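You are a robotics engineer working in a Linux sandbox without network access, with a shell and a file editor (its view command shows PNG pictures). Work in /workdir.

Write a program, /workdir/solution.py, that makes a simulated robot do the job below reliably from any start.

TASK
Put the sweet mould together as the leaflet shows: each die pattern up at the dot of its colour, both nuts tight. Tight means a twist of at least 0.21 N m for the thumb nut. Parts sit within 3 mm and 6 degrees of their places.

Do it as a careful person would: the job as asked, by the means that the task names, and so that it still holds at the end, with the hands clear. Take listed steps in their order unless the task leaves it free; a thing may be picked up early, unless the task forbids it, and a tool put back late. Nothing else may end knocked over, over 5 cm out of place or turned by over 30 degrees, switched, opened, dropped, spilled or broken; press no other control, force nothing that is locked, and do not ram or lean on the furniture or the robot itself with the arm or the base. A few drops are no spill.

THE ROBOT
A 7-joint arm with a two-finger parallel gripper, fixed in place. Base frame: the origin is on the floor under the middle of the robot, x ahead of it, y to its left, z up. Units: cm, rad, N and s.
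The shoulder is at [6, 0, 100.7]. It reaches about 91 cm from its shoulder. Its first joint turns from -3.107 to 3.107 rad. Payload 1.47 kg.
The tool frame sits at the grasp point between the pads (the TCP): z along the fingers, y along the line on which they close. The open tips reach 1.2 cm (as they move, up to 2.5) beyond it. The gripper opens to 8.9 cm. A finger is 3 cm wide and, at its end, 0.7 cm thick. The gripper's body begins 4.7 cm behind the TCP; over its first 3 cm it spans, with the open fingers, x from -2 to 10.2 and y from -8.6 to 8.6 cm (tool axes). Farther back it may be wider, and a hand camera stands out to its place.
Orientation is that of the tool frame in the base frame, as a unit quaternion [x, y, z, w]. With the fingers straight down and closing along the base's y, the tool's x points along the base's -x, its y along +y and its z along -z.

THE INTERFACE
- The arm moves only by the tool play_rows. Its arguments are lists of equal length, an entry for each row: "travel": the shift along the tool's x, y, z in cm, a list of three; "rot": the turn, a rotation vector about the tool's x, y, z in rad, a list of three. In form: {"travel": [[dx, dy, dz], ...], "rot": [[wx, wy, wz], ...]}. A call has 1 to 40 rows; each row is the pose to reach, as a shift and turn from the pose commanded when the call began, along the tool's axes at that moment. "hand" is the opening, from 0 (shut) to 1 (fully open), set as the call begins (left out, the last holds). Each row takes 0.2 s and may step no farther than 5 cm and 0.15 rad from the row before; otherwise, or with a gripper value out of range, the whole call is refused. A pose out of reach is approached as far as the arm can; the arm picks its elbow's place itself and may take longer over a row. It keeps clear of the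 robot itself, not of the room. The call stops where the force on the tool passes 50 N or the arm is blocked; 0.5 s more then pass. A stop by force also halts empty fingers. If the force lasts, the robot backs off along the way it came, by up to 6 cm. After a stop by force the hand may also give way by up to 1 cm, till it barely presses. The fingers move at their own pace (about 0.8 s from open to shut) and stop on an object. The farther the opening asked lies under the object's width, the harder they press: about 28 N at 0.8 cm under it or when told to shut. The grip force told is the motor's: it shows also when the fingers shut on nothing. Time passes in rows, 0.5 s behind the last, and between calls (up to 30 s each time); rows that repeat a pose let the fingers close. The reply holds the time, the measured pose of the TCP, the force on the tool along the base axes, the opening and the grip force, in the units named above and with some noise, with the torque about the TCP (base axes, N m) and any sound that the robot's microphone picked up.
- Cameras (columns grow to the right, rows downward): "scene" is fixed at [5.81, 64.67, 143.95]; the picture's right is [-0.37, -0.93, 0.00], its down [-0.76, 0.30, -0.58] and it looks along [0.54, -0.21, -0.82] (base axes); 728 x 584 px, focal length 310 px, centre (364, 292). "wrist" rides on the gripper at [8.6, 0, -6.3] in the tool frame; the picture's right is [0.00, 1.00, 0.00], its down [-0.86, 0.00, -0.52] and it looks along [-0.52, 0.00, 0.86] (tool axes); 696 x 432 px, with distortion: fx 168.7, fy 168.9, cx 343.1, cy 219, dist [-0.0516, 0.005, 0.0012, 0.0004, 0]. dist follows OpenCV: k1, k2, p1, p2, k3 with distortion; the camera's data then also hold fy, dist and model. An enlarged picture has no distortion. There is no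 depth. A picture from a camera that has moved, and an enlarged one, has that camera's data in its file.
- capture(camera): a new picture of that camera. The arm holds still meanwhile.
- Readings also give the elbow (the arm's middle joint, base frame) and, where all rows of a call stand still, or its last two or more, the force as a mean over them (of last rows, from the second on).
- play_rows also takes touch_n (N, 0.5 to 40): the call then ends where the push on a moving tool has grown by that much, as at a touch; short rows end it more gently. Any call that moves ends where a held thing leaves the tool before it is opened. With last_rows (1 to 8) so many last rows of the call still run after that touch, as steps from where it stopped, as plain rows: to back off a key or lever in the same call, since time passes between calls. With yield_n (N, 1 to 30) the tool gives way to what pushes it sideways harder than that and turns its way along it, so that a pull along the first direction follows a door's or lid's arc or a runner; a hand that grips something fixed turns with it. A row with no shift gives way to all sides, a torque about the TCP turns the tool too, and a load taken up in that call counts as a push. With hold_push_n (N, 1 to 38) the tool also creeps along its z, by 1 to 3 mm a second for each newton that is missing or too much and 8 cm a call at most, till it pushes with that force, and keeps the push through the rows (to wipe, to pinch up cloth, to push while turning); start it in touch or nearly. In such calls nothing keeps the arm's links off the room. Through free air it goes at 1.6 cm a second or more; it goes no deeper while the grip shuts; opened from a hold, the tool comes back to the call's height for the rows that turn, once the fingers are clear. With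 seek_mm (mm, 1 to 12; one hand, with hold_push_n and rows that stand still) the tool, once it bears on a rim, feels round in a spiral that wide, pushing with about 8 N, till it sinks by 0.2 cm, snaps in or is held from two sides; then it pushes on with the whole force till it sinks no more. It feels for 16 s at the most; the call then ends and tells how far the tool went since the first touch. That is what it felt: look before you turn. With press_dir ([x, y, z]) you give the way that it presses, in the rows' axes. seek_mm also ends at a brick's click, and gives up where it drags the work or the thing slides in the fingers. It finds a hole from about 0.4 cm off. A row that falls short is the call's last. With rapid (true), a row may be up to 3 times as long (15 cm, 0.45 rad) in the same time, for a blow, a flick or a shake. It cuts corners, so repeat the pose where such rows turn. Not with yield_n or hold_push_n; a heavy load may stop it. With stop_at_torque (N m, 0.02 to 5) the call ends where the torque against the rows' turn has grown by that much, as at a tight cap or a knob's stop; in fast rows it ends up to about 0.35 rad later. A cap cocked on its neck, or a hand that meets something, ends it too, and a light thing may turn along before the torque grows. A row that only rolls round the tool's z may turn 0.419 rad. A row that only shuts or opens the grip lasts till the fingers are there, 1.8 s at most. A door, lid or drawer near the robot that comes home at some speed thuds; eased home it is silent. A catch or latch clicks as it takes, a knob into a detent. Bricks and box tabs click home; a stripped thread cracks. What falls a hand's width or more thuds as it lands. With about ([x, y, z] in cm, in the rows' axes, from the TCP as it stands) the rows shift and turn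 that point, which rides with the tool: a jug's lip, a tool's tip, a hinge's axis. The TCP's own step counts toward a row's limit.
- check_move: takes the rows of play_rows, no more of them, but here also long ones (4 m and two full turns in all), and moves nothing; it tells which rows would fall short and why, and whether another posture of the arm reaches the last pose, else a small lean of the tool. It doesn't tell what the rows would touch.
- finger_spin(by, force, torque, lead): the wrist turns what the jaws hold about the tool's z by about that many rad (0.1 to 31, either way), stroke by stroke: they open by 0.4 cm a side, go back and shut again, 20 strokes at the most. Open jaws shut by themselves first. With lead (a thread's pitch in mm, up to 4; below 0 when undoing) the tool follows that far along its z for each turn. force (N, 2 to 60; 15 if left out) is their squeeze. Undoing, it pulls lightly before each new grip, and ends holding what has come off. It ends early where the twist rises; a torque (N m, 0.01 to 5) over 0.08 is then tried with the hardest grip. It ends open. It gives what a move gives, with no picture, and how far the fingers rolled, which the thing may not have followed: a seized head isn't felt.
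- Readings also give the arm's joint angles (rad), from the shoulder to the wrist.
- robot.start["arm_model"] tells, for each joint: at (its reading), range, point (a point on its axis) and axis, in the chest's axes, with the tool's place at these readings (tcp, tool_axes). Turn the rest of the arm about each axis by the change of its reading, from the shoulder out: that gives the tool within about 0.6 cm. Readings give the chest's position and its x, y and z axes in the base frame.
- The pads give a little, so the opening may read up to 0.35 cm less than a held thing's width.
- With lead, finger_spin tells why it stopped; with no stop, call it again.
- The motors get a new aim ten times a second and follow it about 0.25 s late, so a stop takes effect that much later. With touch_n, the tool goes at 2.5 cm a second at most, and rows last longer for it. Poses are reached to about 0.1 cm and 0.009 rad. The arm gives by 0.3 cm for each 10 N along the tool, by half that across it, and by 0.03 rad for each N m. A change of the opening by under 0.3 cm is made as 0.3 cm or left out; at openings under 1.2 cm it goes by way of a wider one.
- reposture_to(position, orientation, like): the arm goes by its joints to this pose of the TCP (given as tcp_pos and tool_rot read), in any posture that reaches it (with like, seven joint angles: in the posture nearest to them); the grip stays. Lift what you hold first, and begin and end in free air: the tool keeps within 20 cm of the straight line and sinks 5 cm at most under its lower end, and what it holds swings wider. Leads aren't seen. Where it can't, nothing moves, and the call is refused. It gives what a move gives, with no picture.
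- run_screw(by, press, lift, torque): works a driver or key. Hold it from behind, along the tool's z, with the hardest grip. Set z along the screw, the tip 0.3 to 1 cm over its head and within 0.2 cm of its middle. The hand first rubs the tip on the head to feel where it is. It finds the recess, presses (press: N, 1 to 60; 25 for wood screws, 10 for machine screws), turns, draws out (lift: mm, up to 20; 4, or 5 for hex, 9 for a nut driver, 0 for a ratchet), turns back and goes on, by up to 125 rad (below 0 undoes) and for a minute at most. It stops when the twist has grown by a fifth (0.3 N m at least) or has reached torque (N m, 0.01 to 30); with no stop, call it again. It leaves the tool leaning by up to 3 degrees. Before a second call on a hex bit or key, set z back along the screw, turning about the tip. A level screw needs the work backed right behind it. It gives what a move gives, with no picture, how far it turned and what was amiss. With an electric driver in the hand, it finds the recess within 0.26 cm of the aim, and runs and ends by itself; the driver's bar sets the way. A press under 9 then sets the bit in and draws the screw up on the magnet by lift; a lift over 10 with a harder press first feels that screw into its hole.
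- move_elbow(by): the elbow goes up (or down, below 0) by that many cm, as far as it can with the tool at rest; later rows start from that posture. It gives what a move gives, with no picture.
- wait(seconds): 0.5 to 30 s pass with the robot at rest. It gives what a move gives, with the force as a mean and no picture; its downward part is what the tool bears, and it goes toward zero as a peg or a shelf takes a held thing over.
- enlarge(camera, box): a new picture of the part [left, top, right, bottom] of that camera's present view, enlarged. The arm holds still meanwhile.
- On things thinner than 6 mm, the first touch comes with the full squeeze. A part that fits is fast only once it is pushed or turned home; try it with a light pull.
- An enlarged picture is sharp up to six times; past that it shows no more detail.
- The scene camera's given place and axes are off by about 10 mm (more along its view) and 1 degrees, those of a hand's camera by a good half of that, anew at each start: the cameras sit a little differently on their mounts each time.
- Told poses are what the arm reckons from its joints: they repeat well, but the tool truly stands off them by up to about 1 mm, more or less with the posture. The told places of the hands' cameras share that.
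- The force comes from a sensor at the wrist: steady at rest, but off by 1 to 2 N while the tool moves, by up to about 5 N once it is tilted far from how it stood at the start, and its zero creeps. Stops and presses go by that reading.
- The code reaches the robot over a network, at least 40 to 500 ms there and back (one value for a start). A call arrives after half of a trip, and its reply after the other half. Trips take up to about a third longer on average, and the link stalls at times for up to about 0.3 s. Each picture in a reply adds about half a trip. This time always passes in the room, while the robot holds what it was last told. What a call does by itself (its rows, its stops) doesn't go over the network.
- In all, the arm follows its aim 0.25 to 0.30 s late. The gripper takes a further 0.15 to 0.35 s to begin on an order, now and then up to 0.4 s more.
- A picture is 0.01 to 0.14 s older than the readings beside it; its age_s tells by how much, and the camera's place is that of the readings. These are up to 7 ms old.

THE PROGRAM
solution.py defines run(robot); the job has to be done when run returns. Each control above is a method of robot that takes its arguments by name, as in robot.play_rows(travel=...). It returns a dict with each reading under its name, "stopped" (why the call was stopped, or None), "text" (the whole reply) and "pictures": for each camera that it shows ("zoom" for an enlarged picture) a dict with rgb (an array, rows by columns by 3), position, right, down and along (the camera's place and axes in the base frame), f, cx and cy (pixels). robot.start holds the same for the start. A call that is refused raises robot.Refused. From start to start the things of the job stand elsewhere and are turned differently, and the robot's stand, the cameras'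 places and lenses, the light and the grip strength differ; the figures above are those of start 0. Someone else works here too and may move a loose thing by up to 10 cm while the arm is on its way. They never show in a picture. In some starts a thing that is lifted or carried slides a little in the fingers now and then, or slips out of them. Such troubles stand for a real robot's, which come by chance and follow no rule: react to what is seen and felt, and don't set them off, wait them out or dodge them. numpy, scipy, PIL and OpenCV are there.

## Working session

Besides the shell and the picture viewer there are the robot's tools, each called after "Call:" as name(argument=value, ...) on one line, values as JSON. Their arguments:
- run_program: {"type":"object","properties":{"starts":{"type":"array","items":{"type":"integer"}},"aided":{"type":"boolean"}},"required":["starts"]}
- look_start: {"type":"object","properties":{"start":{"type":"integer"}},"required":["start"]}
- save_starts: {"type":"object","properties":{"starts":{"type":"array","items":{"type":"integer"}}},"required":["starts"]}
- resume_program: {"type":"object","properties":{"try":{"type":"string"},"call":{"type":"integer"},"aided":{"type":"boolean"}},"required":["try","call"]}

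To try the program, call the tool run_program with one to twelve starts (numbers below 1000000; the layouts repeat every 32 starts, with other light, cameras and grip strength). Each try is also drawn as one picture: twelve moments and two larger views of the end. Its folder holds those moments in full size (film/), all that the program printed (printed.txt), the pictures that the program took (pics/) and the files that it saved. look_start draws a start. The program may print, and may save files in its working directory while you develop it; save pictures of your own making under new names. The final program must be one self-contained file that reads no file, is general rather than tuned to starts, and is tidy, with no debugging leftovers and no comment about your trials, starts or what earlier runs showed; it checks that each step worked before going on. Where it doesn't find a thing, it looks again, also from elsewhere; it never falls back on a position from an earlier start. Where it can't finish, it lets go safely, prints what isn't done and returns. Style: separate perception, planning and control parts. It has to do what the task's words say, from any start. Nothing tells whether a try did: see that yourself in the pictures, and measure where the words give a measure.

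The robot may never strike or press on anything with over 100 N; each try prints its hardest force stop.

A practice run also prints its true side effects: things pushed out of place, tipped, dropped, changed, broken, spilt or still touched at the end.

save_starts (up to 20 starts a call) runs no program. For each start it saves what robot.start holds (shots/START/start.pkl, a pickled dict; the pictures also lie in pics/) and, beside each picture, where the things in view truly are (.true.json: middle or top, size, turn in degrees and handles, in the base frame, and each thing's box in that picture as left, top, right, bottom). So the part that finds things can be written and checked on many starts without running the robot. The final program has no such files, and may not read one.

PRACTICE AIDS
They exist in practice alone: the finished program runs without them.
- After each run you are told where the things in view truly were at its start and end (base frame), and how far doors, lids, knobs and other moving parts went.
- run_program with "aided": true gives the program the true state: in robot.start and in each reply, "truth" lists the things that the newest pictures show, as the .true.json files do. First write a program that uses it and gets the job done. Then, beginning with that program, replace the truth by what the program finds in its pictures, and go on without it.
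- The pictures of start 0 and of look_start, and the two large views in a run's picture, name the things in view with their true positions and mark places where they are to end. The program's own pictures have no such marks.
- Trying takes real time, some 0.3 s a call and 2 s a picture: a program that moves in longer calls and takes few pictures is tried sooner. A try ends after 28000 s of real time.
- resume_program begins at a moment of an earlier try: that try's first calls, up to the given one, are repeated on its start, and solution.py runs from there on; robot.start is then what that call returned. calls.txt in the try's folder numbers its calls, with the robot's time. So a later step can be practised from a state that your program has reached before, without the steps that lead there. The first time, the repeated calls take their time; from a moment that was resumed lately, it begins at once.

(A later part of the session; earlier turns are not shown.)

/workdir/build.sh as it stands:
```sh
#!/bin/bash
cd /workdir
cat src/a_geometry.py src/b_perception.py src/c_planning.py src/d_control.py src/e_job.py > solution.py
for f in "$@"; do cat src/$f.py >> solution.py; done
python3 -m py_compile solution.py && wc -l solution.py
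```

```bash
cd /workdir; cat src/c_planning.py
```

```text
# =============================================================================
# Planning
# =============================================================================

USUAL_TABLE_HEIGHT = 74.0
ARM_LENGTH, WRIST_OFFSET, HAND_LENGTH = 64.9, 7.6, 24.7
MOST_TWIST = 2.4                # of the wrist, either way from its middle
LEAST_BEND = 0.3                # between forearm and hand
TRAVEL_HEIGHT = 8.6             # of empty fingers over the table: clear of anything loose
CARRY_GAP = 1.3                 # between a carried part and what it passes over
BOWS = (0, 8, -8, 16, -16, 25, -25)
ALL_ROUND, TWO_WAYS = np.arange(24) * np.pi / 12, (0, np.pi)
TILTS = (0, 0.3, 0.45, 0.6, -0.3, -0.45, -0.6, -0.75)
CROSSWISE = ALL_ROUND[[5, 6, 7, 17, 18, 19]]


class Mishap(Exception):
    """A step didn't work, or there is no way to do it."""


class World:
    """What is known of the table."""

    def __init__(self):
        self.table_z = USUAL_TABLE_HEIGHT   # measured once the base is found
        self.base = self.leaflet = None
        self.loose, self.fitted = [], []
        self.footholds = []                 # points that are known to be on the table

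    def things(self, but=None):
        return [thing for thing in (self.base, self.leaflet, *self.fitted, *self.loose) if thing not in (None, but)]

    def skin(self, but=None):
        return np.vstack([np.zeros((0, 3))] + [thing.skin for thing in self.things(but)])


def tool_rotation(yaw, tilt=0.0):
    """Fingers down and the camera on the side of yaw; tilt swings the fingers to that side."""
    return turn(yaw * UP) @ np.diag([1.0, -1.0, -1.0]) @ turn((0, tilt, 0))


def grown(boxes, sideways, upright):
    return boxes + np.outer((-1, 1), (sideways, sideways, upright))


def lift_needed(pose, boxes, points):
    """How far boxes at this pose have to rise to be above all the points that they would meet."""
    near = points[np.linalg.norm(points[:, :2] - pose.p[:2], axis=1) < 24]
    return last_exits(pose.undo(near), -pose.R[2], boxes).max(initial=-np.inf)


def room_round(tool, boxes, points):
    """The free width round the hand on its way straight down to this pose; 0 if there is none."""
    def passes(gap):
        return lift_needed(tool, grown(boxes, gap, 0.05), points) <= 0

    return next(filter(passes, (2.5, 1.5, 0.9, 0.5)), 0.25) if passes(0.25) else 0


class Hold:
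    """A way to hold a part: the pose of the pads' middle on it, and a gap for each finger as it comes down."""

    def __init__(self, pads, width, gap, cost):
        self.tool = pads * Pose((0, 0, PAD_MIDDLE - tip_reach(width)))
        self.width, self.opening, self.cost = width, width + 2 * gap, cost
        self.boxes = np.vstack([finger_boxes(width), hand_boxes(self.opening)])
        self.corners = box_corners(np.vstack([self.boxes, grown(BODY_BOXES, 0.7, 0.7)])).reshape(-1, 3)


GAPS = ((0.7, 0.0), (0.35, 0.5))                                            # and their costs
ROUND_HOLDS = {DIE: (1.45, 3.6), NUT: (0.47, 2.95), PUSHER: (3.4, 2.4)}     # height of the tips, width
GIRTHS = {DIE: [(3.6, 0.1, 2.7)], NUT: [(2.95, 0.7, 1.7)],                  # width, and from which height to which
          PUSHER: [(2.4, 3.8, 5.2), (3.6, 0.1, 1.7)]}


def holds_for(shape, tilt=0.0):
    """The holds for an upright part."""
    def pads(x, y, tips):
        return Pose((x, y, max(tips, 0.3 + FINGER_HALF_WIDTH * abs(np.sin(tilt))) + PAD_MIDDLE), tool_rotation(0, tilt))

    if shape is not PLATE:
        tips, width = ROUND_HOLDS[shape]
        return [Hold(pads(x, 0, tips), width, gap, cost + 4 * abs(x)) for x in (0, 0.7, -0.7) for gap, cost in GAPS]
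    across = [Hold(pads(x, 0, 0.6), 2 * PLATE.half_y, gap, cost + 0.3 * abs(x))
              for gap, cost in GAPS for x in (0, -1.5, 1.5, -3, 3)]
    wall = PLATE.half_y - np.sqrt(HOLE_RADIUS ** 2 - FINGER_HALF_WIDTH ** 2)
    by_hole = [Hold(pads(0, side * (PLATE.half_y - wall / 2), 1.8), wall, 0.7, 2.5) for side in (-1, 1)]
    return across + by_hole * (tilt == 0)


def holds_across(shape, level, width, low, high):
    """The holds across one girth of a round part; level has the table's axes in the part's frame."""
    girth = np.outer(np.linspace(low, high, 20), UP)
    depth = -((shape.skin - girth.mean(0)) @ level[:, 2]).min()
    tilts, asides = np.arange(-0.9, 0.95, 0.15), np.arange(-1.2, 1.3, 0.2)
    for yaw, tilt, aside, rise in itertools.product(TWO_WAYS, tilts, asides, (0, 0.4, 0.8)):
        least = 0.25 + FINGER_HALF_WIDTH * abs(np.sin(tilt)) + PAD_MIDDLE * np.cos(tilt) - depth
        pads = Pose(girth.mean(0) + level @ (aside, 0, max(0, least) + rise), level @ tool_rotation(yaw, tilt))
        x, _, z = pads.undo(girth).T
        length = (high - low) * np.mean((abs(x) < FINGER_HALF_WIDTH - 0.15) & (z < PAD_MIDDLE - 0.1) & (z > -2))
        for gap, cost in GAPS if length > 0.35 else ():
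            hold = Hold(pads, width, gap, cost + 0.5 * abs(aside) + 0.5 * rise + 1 / length)
            if lift_needed(Pose((0, 0, 0), level.T) * hold.tool, finger_boxes(width + 0.2), shape.skin @ level) <= 0:
                yield hold


def tipped_holds(shape, lean):
    """The holds for a round part that leans so far: across it, or at a pinch by its ends."""
    level = leaning(lean, 0).T
    holds = [hold for girth in GIRTHS[shape] for hold in holds_across(shape, level, *girth)]
    if abs(lean - np.pi / 2) < 0.25:
        for yaw, aside in itertools.product((np.pi / 2, -np.pi / 2), (0, 0.7, -0.7)):
            pads = Pose(shape.height / 2 * UP + level @ (0, aside, 0), level @ tool_rotation(yaw))
            holds.append(Hold(pads, shape.height, 0.7, 4 + abs(aside)))
    return sorted(holds, key=lambda hold: hold.cost)


def tumbled_plate_holds():
    """The holds for a plate that isn't flat: across its width, or across its thickness from either side."""
    sides = [(0, PLATE.height / 2, 2 * PLATE.half_y)] + [(k * np.pi / 2, PLATE.half_y, PLATE.height) for k in (-1, 1)]
    return [Hold(Pose(PLATE.height / 2 * UP, turn((roll, 0, 0))) * Pose((depth - 1) * UP, tool_rotation(yaw)),
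                 width, gap, cost)
            for (gap, cost), (roll, depth, width), yaw in itertools.product(GAPS, sides, TWO_WAYS)]


class Transfer:
    """How a part gets to its goal: the hold, the tool's pose in the part's frame, and the part's last pose."""

    def __init__(self, hold, grasp, goal):
        self.hold, self.grasp, self.goal = hold, grasp, goal


class Planner:
    """Chooses viewpoints, holds and routes that keep the hand clear of what is known of the world."""

    def __init__(self, world, shoulder):
        self.world, self.shoulder = world, shoulder
        self.whim, self.dice = 0.0, np.random.default_rng(0)    # varies the choice of holds after a mishap

    def azimuth(self, point):
        return heading(point - self.shoulder)

    def twist(self, tool):
        """The tool's yaw against the arm's direction: about minus the last joint's angle."""
        return wrap(tool.yaw - self.azimuth(tool.p))

    def reach_left(self, tool):
        wrist = tool.undo(self.shoulder) + HAND_LENGTH * UP
        return ARM_LENGTH - np.hypot(np.hypot(*wrist[:2]) - WRIST_OFFSET, wrist[2])

    def wrist_bend(self, tool):
        """The least angle that forearm and hand may make; the wrist flips over where that comes to nothing."""
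        arm = tool.apply(-HAND_LENGTH * UP) - self.shoulder
        return np.arccos(unit(arm) @ tool.R[:, 2]) - np.arccos(min(1.0, np.linalg.norm(arm) / ARM_LENGTH))

    def climb(self, tool, boxes):
        """How far the leaflet would force a route up that begins or ends at this pose."""
        leaflet = self.world.leaflet
        return max(0, lift_needed(tool, grown(boxes, 1.6, 0), leaflet.skin)) if leaflet else 0

    def station(self, azimuth, radius):
        """A high pose in which the camera looks straight down at the table."""
        spot = self.shoulder[:2] + radius * np.array([np.cos(azimuth), np.sin(azimuth)])
        return Pose((*spot, self.world.table_z + 30), tool_rotation(azimuth, 0.54))

    def viewpoint(self, target, twist, tilt, distance):
        """A pose, clear of everything and within reach, that has the target ahead of the fingers."""
        rotation = tool_rotation(self.azimuth(target) + twist, tilt)
        tool = Pose(target - distance * rotation[:, 2], rotation)
        while self.reach_left(tool) < 2 or self.climb(tool, grown(hand_boxes(0), 1, 2)):
            tool = tool.moved(unit(self.shoulder - tool.p) * (1, 1, 0))
        return tool.moved(max(0, lift_needed(tool, grown(hand_boxes(0), 2.5, 2), self.world.skin())) * UP)

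    def turns_of(self, part):
        """The turns about the vertical that leave a part looking the same; some are square with the base."""
        if np.sin(part.pose.lean) > 0.05:
            return (0,)
        return TWO_WAYS if part.shape is PLATE else ALL_ROUND + self.world.base.pose.yaw - part.pose.yaw

    def stances(self, part, hold, turns, points):
        """(cost, twist, the part's pose) for each turn of the part in which the hand can come down on it."""
        found = []
        for angle in turns:
            pose = part.about(part.middle, turn(angle * UP) @ part.pose.R).pose
            tool = pose * hold.tool
            twist, reach_left = self.twist(tool), self.reach_left(tool)
            if (abs(twist) < MOST_TWIST and reach_left > (0.7 if len(turns) <= 2 else 1.5)
                    and self.wrist_bend(tool) > LEAST_BEND and (room := room_round(tool, hold.boxes, points))):
                camera_out = np.linalg.norm(tool.apply((10, 0, 0)) - self.world.base.pose.p)
                strain = 1 / reach_left + max(0, abs(twist) - 1.9) + (np.pi - tool.lean) ** 2
                cost = 1 / room + strain + 0.01 * camera_out + self.climb(tool, hold.boxes)
                found.append((cost + self.whim * self.dice.random(), twist, pose))
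        return found

    def clears_table(self, pose, hold):
        tool = pose * hold.tool
        return tool.lean > np.pi - 0.95 and tool.apply(hold.corners)[:, 2].min() > self.world.table_z + 0.2

    def best_transfer(self, part, goal, holds, goal_turns):
        points, best = self.world.skin(but=part), (np.inf, None)
        for hold in holds:
            if hold.cost + 1.3 > best[0] or not self.clears_table(part.pose, hold) or not self.clears_table(goal, hold):
                continue
            picks = self.stances(part, hold, self.turns_of(part), points)
            places = self.stances(part.at(goal), hold, goal_turns, points) if picks else []
            for (pick_cost, pick_twist, pick), (place_cost, place_twist, place) in itertools.product(picks, places):
                cost = hold.cost + pick_cost + place_cost + 0.25 * abs(pick_twist - place_twist)
                if cost < best[0]:
                    turned = part.pose.inverse() * pick
                    best = cost, Transfer(hold, turned * hold.tool, place * turned.inverse())
        return best[1]

    def tilt_at(self, shape, pose):
        """How far the hand tilts to work on a part at this pose: a little, where it would be short of reach."""
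        return 0.15 if self.reach_left(pose * holds_for(shape)[0].tool) < 1.8 else 0.0

    def transfer(self, part, goal):
        """The best way to bring an upright part to the goal; None if there is none, or if it starts with a climb."""
        tilt = self.tilt_at(part.shape, goal)
        turns = self.turns_of(part.at(goal)) if tilt else TWO_WAYS
        best = self.best_transfer(part, goal, holds_for(part.shape, tilt), turns)
        return best if best and self.climb(part.pose * best.grasp, best.hold.boxes) < 3 else None

    def off_table(self, points):
        """How far each point lies outside the part of the table that is known."""
        sides = ConvexHull(np.array(self.world.footholds)[:, :2]).equations
        return (points[:, :2] @ sides[:, :2].T + sides[:, 2]).max(1)

    def free_spots(self, part, room=2.5, reach=4):
        """Poses on the table, away from the leaflet, with that much room and reach to spare; the nearest first."""
        points, here = self.world.skin(but=part), part.pose.p
        spots = here + shift_grid((1, 0, 0), (0, 1, 0), 50, 2.5)
        for spot in sorted(spots[self.off_table(spots) < 0], key=lambda spot: np.linalg.norm(spot - here)):
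            pose = Pose((*spot[:2], self.world.table_z), turn(part.pose.yaw * UP))
            if (self.reach_left(Pose(pose.p, tool_rotation(0))) > reach and np.linalg.norm(spot - here) > 3
                    and self.off_table(pose.apply(box_corners(part.shape.boxes)[0])).max() < 5
                    and lift_needed(pose, grown(part.shape.boxes, room, 0), points) <= 0
                    and not self.climb(pose, BODY_BOXES[-1:] * (1, 1, -1))):
                yield pose

    def relocation(self, part):
        """A transfer to a free spot, with the hand leaning as far as it takes; or None."""
        holds = [hold for tilt in TILTS for hold in holds_for(part.shape, tilt)]
        for spot in itertools.islice(self.free_spots(part), 0, 32, 8):
            if transfer := self.best_transfer(part, spot, holds, self.turns_of(part)):
                return transfer
        return None

    def righting(self, part):
        """A transfer that brings a tipped round part to a free spot: so near upright that it will
        stand, if the hand can lean that far, else on its side and across the arm; or None."""
        lean, side, points = part.pose.lean, RESTS[part.shape][1], self.world.skin(but=part)
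        holds = [hold for hold in tipped_holds(part.shape, lean) if self.clears_table(part.pose, hold)]
        spots = [spot for room, reach in ((8, 18), (5, 18), (2.5, 18), (2.5, 4))
                 for spot in itertools.islice(self.free_spots(part, room, reach), 0, 9, 8)]
        for left in (0, 0.2, 0.4, side, side + 0.15, side + 0.3, lean):
            goals = [part.about(spot.p, leaning(left, self.azimuth(spot.p))).lowered_to(self.world.table_z).pose
                     for spot in spots]
            usable = list(itertools.islice((hold for hold in holds if goals and self.clears_table(goals[0], hold)
                                            and self.stances(part, hold, self.turns_of(part), points)), 16))
            turns = CROSSWISE if np.sin(left) > 0.8 else ALL_ROUND[::2]
            for goal in goals:
                if transfer := self.best_transfer(part, goal, usable, turns):
                    return transfer
        return None

    def laying_down(self, plate):
        """A transfer that brings a tumbled plate to a free spot: flat, or tilted so that it falls flat; or None."""
        for room, swing in itertools.product((2.5, 1.5, 0.8), (0, 0.5, -0.5, 1.0, -1.0, 1.5)):
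            spots = itertools.islice(self.free_spots(plate.at(plate.pose.moved(0, swing * UP)), room), 0, 25, 4)
            for spot, roll in itertools.product(spots, (0, 0.9, -0.9)):
                goal = plate.about(spot.p, spot.R @ turn((roll, 0, 0))).lowered_to(self.world.table_z).pose
                if transfer := self.best_transfer(plate, goal, tumbled_plate_holds(), TWO_WAYS):
                    return transfer
        return None

    def track(self, start, twist, goal, bows, step):
        """Poses from start, where the wrist has that twist, to goal; bowed to the left near each end."""
        swing = self.twist(goal) - twist + wrap(self.azimuth(goal.p) - self.azimuth(start.p))
        rest = Rotation.from_matrix(turn(-swing * UP) @ goal.R @ start.R.T).as_rotvec()
        left, s = unit(np.cross(UP, goal.p - start.p) + 1e-9), np.linspace(0, 1, 60)[:, None]
        aside = 3 * s * (1 - s) * ((1 - s) * bows[0] + s * bows[1])
        curve = start.p + s * s * (3 - 2 * s) * (goal.p - start.p) + aside * left
        lengths = np.cumsum(np.linalg.norm(np.diff(curve, axis=0, prepend=curve[:1]), axis=1) + 1e-9)
        count = int(max(lengths[-1] / step, (abs(swing) + np.linalg.norm(rest)) / (0.05 * step))) + 1
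        return [Pose([np.interp(share * lengths[-1], lengths, axis) for axis in curve.T],
                     turn(share * swing * UP) @ turn(share * rest) @ start.R) for share in np.linspace(0, 1, count + 1)]

    def route(self, start, twist, goal, opening, load=None):
        """Poses from straight above start to straight above goal, over everything in between.
        A load is kept low, and goes round things rather than over them. Beside the leaflet the steps are short."""
        cramped = any(self.climb(end, grown(hand_boxes(opening), 1.0, CARRY_GAP)) for end in (start, goal))
        points, step = self.world.skin(but=load), 0.8 if cramped else 1.5 if load else 2.8
        side, floor = step / 2 + 0.8, self.world.table_z + (0 if load else TRAVEL_HEIGHT - CARRY_GAP)
        bodies = [(ORIGIN, grown(hand_boxes(opening), side, CARRY_GAP))]
        if load:
            in_hand = start.inverse() * load.pose
            bodies.append((in_hand, grown(load.shape.boxes, side, CARRY_GAP)))

        def least_height(tool):
            return tool.p[2] + max(max(lift_needed(tool * place, boxes, points),
                                       floor - (tool * place).apply(box_corners(boxes))[..., 2].min())
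                                   for place, boxes in bodies)

        def exposure(track):
            """How much the load would pass over, in length times height. It counts for more in front
            of the base, where something that is lost may roll off the table."""
            poses = [tool * in_hand for tool in track]
            tops = [pose.p[2] + lift_needed(pose, grown(load.shape.boxes, 0.6, 0), points) for pose in poses]
            in_front = self.world.base.pose.undo(np.array([pose.p for pose in poses]))[:, 1] < -0.5
            return step * np.maximum(np.array(tops) - floor, 0) @ (1 + 3 * in_front * (load.shape is PUSHER))

        best = np.inf, None
        for bows in sorted(itertools.product(BOWS, BOWS), key=np.linalg.norm):
            cost = 0.15 * np.linalg.norm(bows)
            if cost >= best[0]:
                break
            track = self.track(start, twist, goal, bows, step)
            if load:
                strays = any(bows) and self.off_table(np.array([tool.p for tool in track])).max() > 2.5
                cost += exposure(track) + 200 * strays
            if cost < best[0]:
                least = np.array([least_height(tool) if load else max(least_height(tool), tool.p[2]) for tool in track])
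                least = maximum_filter1d(least, 3)
                heights = np.minimum(np.maximum.accumulate(least), np.maximum.accumulate(least[::-1])[::-1])
                poses = [tool.moved((height - tool.p[2]) * UP) for tool, height in zip(track, heights)]
                cost += heights.max() - max(start.p[2], goal.p[2])
                cost += 0.25 * step * np.sum(heights - min(start.p[2], goal.p[2])) if load else 0
                if cost < best[0] and min(map(self.reach_left, poses)) > 0:
                    best = cost, poses
        if best[1] is None:
            raise Mishap("there is no free way for the hand")
        return best[1]

    def stroke_range(self, nut, hold):
        """The twists, high and low, between which the hand can turn a nut without meeting anything."""
        points, twists = self.world.skin(but=nut), np.arange(-MOST_TWIST, MOST_TWIST + 0.01, 0.1)
        tools = [self.on_nut(nut, hold, twist) for twist in twists]
        rooms = np.array([room_round(tool, hold.boxes, points) * (self.reach_left(tool) > 1.2) for tool in tools])
        for room in (2.5, 1.5, 0.9):
            spans = [twists[[high, low]] for high in range(len(twists)) for low in range(max(0, high - 30), high - 11)
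                     if rooms[low:high + 1].min() >= room]
            if spans:
                return max(spans, key=lambda span: 30 * np.ptp(span) - abs(span).max())
        raise Mishap("there is no room to turn the nut")

    def on_nut(self, nut, hold, twist):
        return Pose(nut.pose.p, turn((self.azimuth(nut.pose.p) + twist) * UP)) * hold.tool
```

```bash
cd /workdir; cat src/d_control.py
```

```text
# =============================================================================
# Control
# =============================================================================

TILES = [(x, y, x + 0.375, y + 0.375) for x in (0.15, 0.47) for y in (0.12, 0.41)]     # shares of the picture


def line(start, end, step, turn_step=0.14):
    """Poses after start up to end, no more than a step apart."""
    shift, rotvec = end.p - start.p, Rotation.from_matrix(end.R @ start.R.T).as_rotvec()
    count = int(max(np.linalg.norm(shift) / step, np.linalg.norm(rotvec) / turn_step)) + 1
    return [start.moved(s * shift, s * rotvec) for s in np.arange(1, count + 1) / count]


class Arm:
    """Moves the tool. Its poses are kept in line with the camera's, which is what bias is for."""

    def __init__(self, robot):
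        self.robot, self.reading, self.bias = robot, robot.start, np.zeros(3)
        self.aim = self.pose

    @property
    def pose(self):
        return Pose(self.reading["tcp_pos"] + self.bias, Rotation.from_quat(self.reading["tool_rot"]).as_matrix())

    @property
    def width(self):
        return max(0.0, self.reading["width"])

    def shift_bias(self, shift):
        self.bias, self.aim = self.bias + shift, self.aim.moved(shift)

    def play(self, poses, opening=None, **options):
        """One call of rows; tells why it was stopped, if it was."""
        rows = [self.aim.inverse() * pose for pose in poses]
        turns = [Rotation.from_matrix(row.R).as_rotvec().tolist() for row in rows]
        if opening is not None:
            options["hand"] = min(1.0, opening / FULL_OPENING)
        self.reading = self.robot.play_rows(travel=[row.p.tolist() for row in rows], rot=turns, **options)
        self.aim = self.pose if self.reading["stopped"] else poses[-1]
        return self.reading["stopped"]

    def follow(self, poses, step=4.0, opening=None):
        """Goes through the poses and comes to rest, so that a picture can be taken."""
        poses = [self.aim, *poses]
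        rows = [row for start, end in zip(poses, poses[1:]) for row in line(start, end, step, 0.145)] + 3 * poses[-1:]
        for calls in np.array_split(np.array(rows), len(rows) // 21 + 1):
            if stop := self.play(calls, opening):
                raise Mishap(f"the arm was stopped: {stop}")
        self.check_arrival()

    def check_arrival(self):
        if np.linalg.norm(self.pose.p - self.aim.p) > 0.8:
            self.aim = self.pose
            raise Mishap("the arm didn't get where it was sent")

    def settle(self, target):
        """Goes to a pose close by, and makes up for the last tenths of a millimetre."""
        self.follow([target], 1.5)
        for _ in range(3):
            error = self.pose.p - target.p
            if np.linalg.norm(error[:2]) < 0.06:
                break
            self.follow([self.aim.moved(-0.6 * error * (1, 1, 0))])

    def reposture(self, target, joints):
        """Goes to a pose by the joints, ending with them as near to these as may be."""
        position, orientation = (target.p - self.bias).tolist(), Rotation.from_matrix(target.R).as_quat().tolist()
        self.reading = self.robot.reposture_to(position=position, orientation=orientation, like=joints)
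        self.aim = self.pose

    def rise(self, height):
        """Rises into free air, and takes the pose there for the aim: work in touch may have shifted that."""
        rows = line(self.aim, self.aim.moved(height * UP), 2.0)
        if stop := self.play(rows + 3 * rows[-1:]):
            raise Mishap(f"the arm was stopped: {stop}")
        self.aim = self.pose

    def feel_down(self, depth, force, step):
        """Sinks by up to depth; tells why it stopped, if it did."""
        rows = line(self.aim, self.aim.moved(-depth * UP), max(step, depth / 38))
        return self.play(rows + rows[-1:], touch_n=force)

    def feel_round(self, force):
        """Presses down and circles till what is held sinks into its hole."""
        self.play(20 * [self.aim], hold_push_n=force, seek_mm=3)
        self.aim = self.pose

    def set_opening(self, opening):
        self.play([self.aim], opening)

    def roll(self, hold, angle, step, sink=0.0, **options):
        """Turns the tool clockwise, as seen from above, round the axis of the part in its hold, and sinks as it does.
        Long steps are only for a tool that is in line with that axis."""
        part = self.aim * hold.tool.inverse()
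        step = step if hold.tool.lean > np.pi - 0.01 else min(step, 0.14)
        shares = np.linspace(0, 1, int(abs(angle) / step) + 2)[1:]
        return self.play([part.moved(-s * sink * UP, -s * angle * UP) * hold.tool for s in shares], **options)

    def torque(self, readings=1):
        """The twist on the tool about the vertical, as a mean."""
        values = [self.reading["wrist_torque"][2]]
        for _ in range(readings - 1):
            self.play([self.aim])
            values.append(self.reading["wrist_torque"][2])
        return np.mean(values)


def told_pose(picture):
    axes = np.column_stack([picture["right"], picture["down"], picture["along"]])
    return Pose(picture["position"], Rotation.from_matrix(axes).as_matrix())


class Camera:
    """The camera on the hand. It is told to sit at on_tool, and truly sits at on_tool * mount."""

    def __init__(self, robot, arm):
        self.robot, self.arm, self.data = robot, arm, robot.start["pictures"]["wrist"]
        self.size = np.array(self.data["rgb"].shape[1::-1])
        self.on_tool, self.mount = arm.pose.inverse() * told_pose(self.data), ORIGIN
        self.sightings = []

    def enlarged(self, box):
        picture = self.robot.enlarge(camera="wrist", box=[int(side) for side in box])["pictures"]["zoom"]
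        told = told_pose(picture)
        self.sightings.append((self.arm.pose.R, told.p - self.arm.reading["tcp_pos"]))
        self.arm.shift_bias(told.p - self.arm.pose.apply(self.on_tool.p))
        return View(picture["rgb"], told, self.mount, picture["f"], (picture["cx"] - 0.5, picture["cy"] - 0.5),
                    self.arm.pose, self.arm.width)

    def tiles(self):
        return [self.enlarged(np.tile(self.size, 2) * tile) for tile in TILES]

    def look_at(self, points, margin):
        """A view that takes in these points and a margin round them."""
        data = self.data
        local = (self.arm.pose * self.on_tool * self.mount).undo(points)
        depth = np.maximum(local[:, 2:], 2.0)
        flat = np.clip(np.vstack([(local[:, :2] + side * margin) / depth for side in (-1, 1)]), -2, 2)
        square = (flat ** 2).sum(1, keepdims=True)
        flat *= 1 + data["dist"][0] * square + data["dist"][1] * square ** 2
        pixels = flat * (data["f"], data["fy"]) + (data["cx"], data["cy"])
        middle, half = (pixels.max(0) + pixels.min(0)) / 2, np.maximum(np.ptp(pixels, axis=0) / 2, self.size / 12)
        return self.enlarged([*np.clip(middle - half, 0, self.size - 20), *np.clip(middle + half, 20, self.size)])

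    def adopt(self, mount):
        """Takes over a calibration, and parts the camera's told place on the tool from the readings' bias."""
        rows = np.vstack([np.hstack([rotation, np.eye(3)]) for rotation, _ in self.sightings])
        place = np.linalg.lstsq(rows, np.hstack([offset for _, offset in self.sightings]), rcond=None)[0][:3]
        self.on_tool, self.mount = Pose(place, self.on_tool.R), mount
```

```bash
cd /workdir; cat src/e_job.py
```

```text
# =============================================================================
# The job
# =============================================================================

KIT = [(DIE, colour) for colour in HUES] + [(PLATE, None)] + 2 * [(NUT, None)] + 3 * [(PUSHER, None)]
STATIONS = ((0.3, 45), (-0.3, 45), (-0.25, 32), (0.25, 32), (0, 45), (-0.75, 40), (0.75, 40))   # from the base; radius
ATTEMPTS = 12
THREAD_PITCH, THREAD_LENGTH = 0.125, 0.75
TIGHT = 0.21                    # N m


class Mover:
    """Takes the hand from place to place along planned routes."""

    def __init__(self, arm, planner):
        self.arm, self.planner = arm, planner

    def route_to(self, goal, opening, load=None):
        by_joint = -self.arm.reading["joint angles"][6]
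        twist = by_joint + wrap(self.planner.twist(self.arm.aim) - by_joint)
        return self.planner.route(self.arm.aim, twist, goal, max(opening, self.arm.width), load)

    def go_over(self, goal, opening):
        """Brings the empty hand to the goal, or as close above it as is safe without looking."""
        for _ in range(2):
            if self.is_wound_up():
                self.unwind(goal)
            route = self.route_to(goal, opening)
            if route[0].p[2] > self.arm.aim.p[2] + 0.5:
                self.arm.follow(route[:1], 2.5)
            self.arm.follow(route[1:], opening=opening)
            if not self.is_wound_up():
                break

    def is_wound_up(self):
        """Whether the elbow has swung out or the wrist has flipped over, which leads joints to their limits."""
        joints = self.arm.reading["joint angles"]
        return abs(joints[0] - self.planner.azimuth(self.arm.aim.p)) > 0.8 or joints[5] < 0 or abs(joints[4]) > 2.3

    def unwind(self, goal):
        """Takes the arm back to its usual posture, high over the table and facing the goal."""
        planner, start = self.planner, self.arm.aim
        azimuth, twist = planner.azimuth(goal.p), planner.twist(goal)
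        clear = start.moved(max(0, planner.world.table_z + 16 - start.p[2]) * UP)
        here, there = (planner.station(planner.azimuth(pose.p), 44).p + 8 * UP for pose in (start, goal))
        self.arm.play(line(start, clear, 2.0) + line(clear, Pose(here, start.R), 2.5))
        self.arm.reposture(Pose(there, tool_rotation(azimuth + twist)), [azimuth, 0, 0, 1.8, 0, 1.5, -twist])

    def carry_over(self, goal, load):
        route = self.route_to(goal, 0, load)
        self.arm.follow(route[:1], 1.0)
        self.arm.follow(route[1:], 1.6)


class Scout:
    """Looks round, and keeps what is known of the world up to date."""

    def __init__(self, world, planner, mover, camera):
        self.world, self.planner, self.mover, self.camera = world, planner, mover, camera
        self.in_order = None    # an overhead view and the loose parts' places, when they last all stood on the table

    def look_down(self, azimuth, radius=45):
        self.mover.go_over(self.planner.station(azimuth, radius), 0)
        return self.camera.tiles()

    def top_view(self, tiles, table_z):
        eye = tiles[0].camera.p
        return overhead(tiles, table_z, eye + 6 * unit((eye - self.planner.shoulder) * (1, 1, 0)), 56)

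    def find_base(self):
        world, ahead = self.world, self.planner.azimuth(self.mover.arm.pose.p)
        for azimuth in np.clip(ahead + np.array([0, 0.6, -0.6, -1.2, 1.2, 1.8, -1.8]), -2.3, 2.3):
            tiles = self.look_down(azimuth)
            for table_z in world.table_z + np.array([0, -2, 2, -4, 4, -6.5, 6]):
                if base := find_block(BASE, self.top_view(tiles, table_z), table_z):
                    world.base, world.table_z = base, base.pose.p[2]
                    return
        raise Mishap("the mould's base is nowhere to be seen")

    def measure_base(self):
        """Finds the leaflet, then the base exactly and the camera's mount with it; gives the dots' colours."""
        world, base = self.world, self.world.base
        for offset in (0, 0.3, -0.3):
            tiles = self.look_down(self.planner.azimuth(base.middle) + offset)
            top = self.top_view(tiles, world.table_z)
            locate(base, top, [], 1.5)
            world.leaflet = find_leaflet(top, base, [base])
            if world.leaflet:
                break
        views = [self.camera.look_at(base.skin, 2.5)]
        across = wrap(base.pose.yaw - self.planner.azimuth(base.middle), np.pi)
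        side = across if abs(across) > 1 else np.copysign(np.pi / 2, across)
        studs = base.pose.apply([(x, 0, BASE.height) for x in STUDS])
        near, far = sorted(studs, key=lambda stud: side * self.planner.azimuth(stud))
        for target, twist, tilt in ((base.middle, side, -0.35), (near, side, 0), (base.middle, 0, 0),
                                    (far, -side, 0), (base.middle, -side, -0.35)):
            self.mover.go_over(self.planner.viewpoint(target, twist, tilt, 14), 0)
            views.append(self.camera.look_at(base.skin, 2.5))
        if not calibrate(base, views, []):
            raise Mishap("the base can't be measured")
        self.camera.adopt(views[0].mount)
        world.table_z = base.pose.p[2]
        world.footholds += list(base.pose.apply(box_corners(BASE.boxes)[0, ::2]))
        for tile in tiles:
            tile.mount = self.camera.mount
        world.leaflet = find_leaflet(self.top_view(tiles, world.table_z), base, [base]) or world.leaflet
        if world.leaflet:
            world.footholds += list(world.leaflet.pose.apply([(-15, 0, 0), (15, 0, 0)]))
        return dot_colours(base, views)

    def missing(self):
        kinds = list(KIT)
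        for part in self.world.fitted + self.world.loose:
            kinds.remove(part.kind)
        return kinds

    def survey(self):
        """Finds the parts that stand on the table anew, from as many places as that takes; gives those views."""
        world, found, tops = self.world, [], []
        world.loose = []
        fixed, needs_plate = world.things(), (PLATE, None) in self.missing()
        for offset, radius in STATIONS:
            top = self.top_view(self.look_down(self.planner.azimuth(world.base.middle) + offset, radius), world.table_z)
            tops.append(top)
            plate = needs_plate and find_block(PLATE, top, world.table_z, fixed)
            plates = [plate] if plate else []
            found += plates + find_round_parts(top, world.table_z, fixed + plates)
            world.loose = []
            for part in sorted(found, key=lambda part: -part.score):
                if (part.kind in self.missing() and not overlaps(part, world.loose)
                        and abs(world.base.pose.undo(part.middle)[0]) < 55):
                    world.loose.append(part)
            if tops[1:] and not self.missing():
                break
        world.footholds += [part.pose.p for part in world.loose]
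        return tops

    def find_fallen_plate(self, tops, wanted):
        """Looks for a plate that doesn't lie flat on the table; it may have dropped straight into its place."""
        world = self.world
        if plate := find_tumbled_plate(tops, world.base, world.things()):
            world.loose.append(plate)
        elif wanted.shape is PLATE and self.goes_to_see(wanted):
            world.loose.append(wanted.at(wanted.pose))

    def inspect(self, guess, top):
        """Looks at a round part from several sides; gives it as it truly lies, or None."""
        along = wrap(heading(guess.pose.R[:, 2]) - self.planner.azimuth(guess.middle), np.pi)
        views, twists = [top], along + np.pi / 2 * np.arange(-2, 3)
        for twist in twists[abs(twists) < MOST_TWIST]:
            with suppress(Mishap):
                self.mover.go_over(self.planner.viewpoint(guess.middle, twist, -0.15, 13), 0)
                views.append(self.camera.look_at(guess.skin, 3.5))
        return identify(guess, views, self.world.things(), self.world.table_z) if views[1:] else None

    def guesses_for(self, kind, top, spots):
        """Where a round part may lie, going by the spots at which the table has changed."""
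        world = self.world
        for spot in spots:
            guess = find_stray(Thing(kind[0], ORIGIN, kind[1]), without(top, world.things()), spot, world.table_z)
            if guess.score > 0.33:
                yield guess

    def find_fallen(self, top, wanted):
        """Finds out how the round parts lie that have moved since the table was last in order.
        One of them may have dropped straight into the place where it is wanted."""
        world, (before, places) = self.world, self.in_order
        moved = [part for part in world.loose
                 if part.shape is not PLATE and np.linalg.norm(places - part.middle, axis=1).min() > 0.5]
        world.loose = [part for part in world.loose if part not in moved]
        world.loose += [part for guess in moved if (part := self.inspect(guess, top))]
        spots = changed_spots(top, before, world.table_z)
        spots = spots[(np.linalg.norm(spots - world.base.middle, axis=1) < 45)
                      & (np.linalg.norm((spots - self.planner.shoulder)[:, :2], axis=1) > 30)]
        if world.leaflet:
            tops = top.on_level(top.project(spots), world.table_z + PUSHER.height)
            spots = spots[~hidden(tops, top.camera.p, [world.leaflet])]
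        for kind in [kind for kind in self.missing() if kind[0] is not PLATE]:
            guesses = itertools.chain([wanted] * (wanted.kind == kind), self.guesses_for(kind, top, spots[:6]))
            for part in itertools.chain((self.inspect(guess, top) for guess in guesses), moved):
                if part and part.kind == kind and not overlaps(part, world.loose):
                    world.loose.append(part)
                    break

    def refresh(self, wanted):
        """Checks from above that the loose parts are where they were, and looks for them again if not."""
        world = self.world
        radius = np.clip(np.linalg.norm((world.base.middle - self.planner.shoulder)[:2]) - 17, 32, 37)
        top = self.top_view(self.look_down(self.planner.azimuth(world.base.middle), radius), world.table_z)
        shown = [part for part in world.loose if share_in_sight(part, top, world.things(but=part)) > 0.6]
        if self.missing() or not all(locate(part.at(part.pose), top, world.things(but=part), 0.4) for part in shown):
            tops = self.survey()
            if (PLATE, None) in self.missing():
                self.find_fallen_plate([top] + tops[:2], wanted)
            if self.in_order:
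                self.find_fallen(top, wanted)
        if not self.missing() and all(abs(part.pose.p[2] - world.table_z) < 0.3 for part in world.loose):
            self.in_order = top, np.array([part.middle for part in world.loose])

    def finds(self, part, reach, leeway):
        """Takes a close look at a loose part, and corrects its pose if it is there within the leeway."""
        view, seen = self.camera.look_at(part.skin, reach + 0.6), part.at(part.pose)
        others = self.world.things(but=part)
        found = locate(seen, view, others, reach) and np.linalg.norm(seen.middle - part.middle) < leeway
        if found:
            part.pose = seen.pose
        return found

    def measure(self, part):
        """Where a close look shows a part that should be at its pose; None if it doesn't show."""
        view, seen = self.camera.look_at(part.skin, 1.0), part.at(part.pose)
        others = self.world.things(but=part)
        across = view.tool.R[:, 1]
        snap(seen, view, shift_grid(0.25 * across, UP, 0.8), others)
        fit(seen, [view], np.diag([0.01, 0.01, 1, 0, 0, 0.01]) + np.pad(0.1 * np.outer(across, across), (0, 3)), others)
        return seen if is_there(seen, view, others) else None

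    def sees_seated(self, part):
        seen = self.measure(part)
        return seen and np.linalg.norm(seen.middle - part.middle) < 0.3

    def goes_to_see(self, part):
        """Whether a part that the hand hasn't just put there sits at its pose."""
        self.mover.go_over(self.planner.viewpoint(part.middle, 0, 0, 8), FULL_OPENING)
        return self.sees_seated(part)


class Fitter:
    """Picks parts up, sets them into their places and screws the nuts down."""

    def __init__(self, robot):
        self.arm, self.world = Arm(robot), World()
        shoulder = np.add(robot.start["chest position"], robot.start["arm_model"]["point"][1])
        self.camera, self.planner = Camera(robot, self.arm), Planner(self.world, shoulder)
        self.mover = Mover(self.arm, self.planner)
        self.scout = Scout(self.world, self.planner, self.mover, self.camera)
        self.hold = self.held = self.in_hand = None

    def descend_to(self, tool):
        self.arm.settle(tool.moved((self.arm.aim.p[2] - tool.p[2]) * UP))
        if self.arm.feel_down(self.arm.pose.p[2] - tool.p[2], 4, 0.5):
            raise Mishap("the fingers met something on their way down")
        self.arm.check_arrival()

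    def grip(self, part, hold):
        self.arm.set_opening(0)
        if abs(self.arm.width - hold.width) > 0.5:
            self.arm.set_opening(hold.opening)
            raise Mishap("the fingers didn't get hold of it")
        self.hold, self.held, self.in_hand = hold, part, self.arm.pose.inverse() * part.pose

    def pick(self, part, transfer):
        arm, hold = self.arm, transfer.hold
        self.mover.go_over(part.pose * transfer.grasp, hold.opening)
        for clearance in (lift_needed(part.pose * transfer.grasp, grown(hold.boxes, 3, 0.7), part.skin), 0):
            if not self.scout.finds(part, 1.2, 0.7):
                raise Mishap("it isn't where it was")
            self.descend_to((part.pose * transfer.grasp).moved(clearance * UP))
        self.grip(part, hold)
        if self.scout.finds(part, 0.5, 0.45):
            self.in_hand = arm.pose.inverse() * part.pose

    def check_grip(self):
        if abs(self.arm.width - self.hold.width) > 0.5:
            raise Mishap("it has slipped")
        self.held.pose = self.arm.pose * self.in_hand

    def line_up(self, goal):
        """Brings the held part straight over the goal, by looking at it."""
        arm, part = self.arm, self.held
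        entry = max(0, lift_needed(goal, grown(part.shape.boxes, 0.7, 0), self.world.skin(but=part)))
        for _ in range(3):
            view = self.camera.look_at(np.vstack([part.skin, part.at(goal).skin]), 1.5)
            self.check_grip()
            if not locate_in_hand(part, view, self.world.things(but=part)):
                raise Mishap("it can't be made out in the fingers")
            self.in_hand = arm.pose.inverse() * part.pose
            level = np.cross(part.pose.R[:, 2], UP) * (part.pose.lean > 0.02)
            spin = wrap(goal.yaw - part.pose.yaw) * (part.shape is PLATE)
            shift = goal.p + (entry + 0.4) * UP - part.pose.p
            if np.linalg.norm(shift * (1, 1, 0.25)) < 0.09 and abs(spin) < 0.006 and not level.any():
                return
            arm.settle(part.pose.moved(shift, level + spin * UP) * self.in_hand.inverse())
            self.check_grip()

    def height_over(self, goal):
        self.check_grip()
        return self.held.pose.p[2] - goal.p[2]

    def set_down(self, goal):
        """Lowers the held part till it bears, and lets go if it is then at the goal.
        A part that rubs in its hole is pushed on; one that stands on the rim is felt into it."""
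        arm, part = self.arm, self.held
        for _ in range(3):
            self.line_up(goal)
            hover = self.height_over(goal)
            arm.feel_down(hover + 0.3, 4, 0.12)
            if 0.15 < self.height_over(goal) < 0.6:
                arm.feel_down(self.height_over(goal) + 0.3, 8, 0.07)
            if self.height_over(goal) > 0.15:
                arm.feel_round(10)
            if self.height_over(goal) < 0.15:
                arm.set_opening(self.hold.opening)
                part.pose, self.held = goal, None
                return
            arm.rise(hover - self.height_over(goal))
        raise Mishap("it doesn't go into its place")

    def transport(self, part, transfer):
        self.pick(part, transfer)
        self.mover.carry_over(transfer.goal * transfer.grasp, part)
        self.check_grip()
        self.set_down(transfer.goal)

    def seat(self, part, goal):
        """Brings an upright part to the goal, and checks it there; False if the hand has no way to."""
        if np.linalg.norm(part.pose.p - goal.p) < 0.25:
            part.pose = goal
            seated = self.scout.goes_to_see(part)
        elif transfer := self.planner.transfer(part, goal):
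            self.transport(part, transfer)
            self.arm.rise(3.5)
            seated = self.scout.sees_seated(part)
        else:
            return False
        if not seated:
            raise Mishap("it doesn't sit in its place")
        return True

    def put_down(self):
        """Lowers what is held till it bears, and lets go."""
        arm, part, self.held = self.arm, self.held, None
        part.pose = arm.pose * self.in_hand
        arm.feel_down(part.skin[:, 2].min() - self.world.table_z + 0.4, 5, 0.2)
        arm.set_opening(max(arm.width, self.hold.width) + 1.4)

    def turn_up(self, part, transfer):
        """Brings a tipped part to a free spot, where it is looked for anew."""
        self.mover.go_over(part.pose * transfer.grasp, transfer.hold.opening)
        self.descend_to(part.pose * transfer.grasp)
        self.grip(part, transfer.hold)
        self.mover.carry_over(transfer.goal * transfer.grasp, part)
        self.put_down()
        self.arm.follow([self.arm.aim * Pose(-3 * UP)], 0.6)
        self.world.loose.remove(part)

    def let_go(self):
        """Frees the hand after a mishap: a held part is set down on the table first."""
        arm, part = self.arm, self.held
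        if part and arm.width > 0.5:
            part.pose = arm.pose * self.in_hand
            with suppress(Mishap, StopIteration):
                self.mover.carry_over(next(self.planner.free_spots(part)) * self.in_hand.inverse(), part)
        if part and arm.width > 0.5:
            self.put_down()
        self.held = None

    def install(self, wanted):
        """Brings a part to the pose of wanted; first stands it up or moves it within reach, if need be."""
        world, planner = self.world, self.planner
        for _ in range(5):
            self.scout.refresh(wanted)
            parts = sorted((part for part in world.loose if part.kind == wanted.kind),
                           key=lambda part: np.linalg.norm(part.middle - wanted.middle))
            if not parts:
                raise Mishap("it can't be found")
            if tipped := [part for part in world.loose if part.pose.lean > 0.01]:
                if transfer := (planner.laying_down if tipped[0].shape is PLATE else planner.righting)(tipped[0]):
                    self.turn_up(tipped[0], transfer)
                    continue
            for part in parts:
                if part.pose.lean < 0.01 and self.seat(part, wanted.pose):
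                    world.loose.remove(part)
                    world.fitted.append(part)
                    return part
            if parts[0] in tipped or not (transfer := planner.relocation(parts[0])):
                break
            self.transport(parts[0], transfer)
        raise Mishap("the hand can't get at it")

    def grip_nut(self, nut, hold, twist):
        """Grips the nut in line with its stud; gives the torque reading of the free hand."""
        self.arm.roll(hold, self.planner.twist(self.arm.aim) - twist, 0.4)
        self.arm.settle(self.planner.on_nut(nut, hold, twist))
        zero = self.arm.torque(3)
        self.arm.set_opening(0)
        if abs(self.arm.width - hold.width) > 0.4:
            self.arm.set_opening(hold.opening)
            raise Mishap("the nut isn't between the fingers")
        return zero

    def run_down(self, nut, hold, seat, high, low):
        """Turns the nut, stroke by stroke, till it resists."""
        arm = self.arm
        for _ in range(int(60 / (high - low))):
            self.grip_nut(nut, hold, high)
            sink = min(THREAD_PITCH * (high - low) / (2 * np.pi), nut.pose.p[2] - seat.p[2])
            stop = arm.roll(hold, high - low, 0.3, sink, stop_at_torque=0.12)
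            nut.pose = nut.pose.moved(-sink * (high - self.planner.twist(arm.pose)) / (high - low) * UP)
            arm.set_opening(hold.opening)
            if stop:
                return

    def tighten(self, nut, hold, high):
        """Turns the nut on in small steps; gives the twist that it took."""
        zero, twists = self.grip_nut(nut, hold, high), [0, 0]
        while len(twists) < 32 and np.mean(twists[-2:]) < 1.35 * TIGHT:
            self.arm.roll(hold, 0.035, 0.1)
            twists.append(self.arm.torque() - zero)
        self.arm.set_opening(hold.opening)
        return np.convolve(twists, (0.5, 0.5), "valid").max()

    def screw_down(self, nut, seat):
        """Screws a nut that sits on its stud down to its seat on the plate; gives the twist that it took."""
        hold = holds_for(NUT, self.planner.tilt_at(NUT, nut.pose))[1]
        high, low = self.planner.stroke_range(nut, hold)
        for margin in (1.15, 1.1, 1.0):
            start = self.planner.on_nut(nut, hold, high)
            self.mover.go_over(start, hold.opening)
            self.descend_to(start)
            self.run_down(nut, hold, seat, high, low)
            twist = self.tighten(nut, hold, high)
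            self.arm.rise(3.5)
            if seen := self.scout.measure(nut):
                nut.pose = nut.pose.moved((max(seen.pose.p[2], seat.p[2]) - nut.pose.p[2]) * UP)
                if nut.pose.p[2] - seat.p[2] < 0.15 and twist > margin * TIGHT:
                    return twist
        raise Mishap("it doesn't get tight")


class Job:
    """The leaflet's steps in their order, each tried again after a mishap."""

    def __init__(self, robot):
        self.fitter, self.troubles = Fitter(robot), (Mishap, robot.Refused)
        self.world, self.scout = self.fitter.world, self.fitter.scout

    def step(self, name, action, *arguments):
        self.fitter.planner.whim = 0.0
        for attempt in range(ATTEMPTS):
            try:
                return action(*arguments)
            except self.troubles as trouble:
                print(f"{name}: {trouble}")
                with suppress(*self.troubles):
                    self.fitter.let_go()
                self.world.loose, self.fitter.planner.whim = [], min(2.0, 0.3 * attempt)
        raise Mishap(f"{name}, and the steps after it")

    def place(self, x, z):
        return self.world.base.pose * Pose((x, 0, z))

    def assemble(self):
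        install, floor = self.fitter.install, BASE.height - POCKET_DEPTH
        self.step("finding the base", self.scout.find_base)
        colours = self.step("measuring the base", self.scout.measure_base)
        for x, colour in zip(POCKETS, colours):
            self.step(f"fitting the {colour} die", install, Thing(DIE, self.place(x, floor), colour))
        self.step("fitting the plate", install, Thing(PLATE, self.place(0, BASE.height)))
        for count, x in enumerate(STUDS, 1):
            seat = self.place(x, BASE.height + PLATE.height)
            nut = self.step(f"putting on thumb nut {count}", install, Thing(NUT, seat.moved(THREAD_LENGTH * UP)))
            twist = self.step(f"tightening thumb nut {count}", self.fitter.screw_down, nut, seat)
            print(f"Thumb nut {count} is tight, at {twist:.2f} N m.")
        for count, x in enumerate(POCKETS, 1):
            self.step(f"fitting pusher {count}", install, Thing(PUSHER, self.place(x, floor + DIE.height)))

    def withdraw(self):
        planner = self.fitter.planner
        with suppress(*self.troubles):
            self.fitter.mover.go_over(planner.station(planner.azimuth(self.fitter.arm.pose.p), 40), 0)


def run(robot):
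    job = Job(robot)
    try:
        job.assemble()
        print("Done: the mould is put together.")
    except Mishap as mishap:
        print(f"Not done: {mishap}.")
    job.withdraw()
```

```bash
cd /workdir; ./build.sh; awk 'length>120' solution.py | wc -l; grep -cE "truth|dev only|imwrite|open\(" solution.py; cp solution.py tmp/solution_046.py; rm -rf tmp/src_046; cp -r src tmp/src_046; cat tmp/sm.sh; python3 -m pyflakes solution.py 2>&1 | head
```

```text
1794 solution.py
0
0
#!/bin/bash
# summary of a run number
for d in /workdir/runs/$1_start*; do echo "== $(basename $d) $(tail -1 $d/log.txt | cut -c1-60) g=$(grep "'set_opening', 'pick'" $d/log.txt | head -1 | sed 's/.* g //' | cut -d' ' -f1)"; grep -E "NO |MISHAP|Traceback|Error|left the|\['.*\]$" $d/log.txt | grep -v "\[\]$" | cut -c1-${2:-150} | head -${3:-14}; done
python3.13: No module named pyflakes
```

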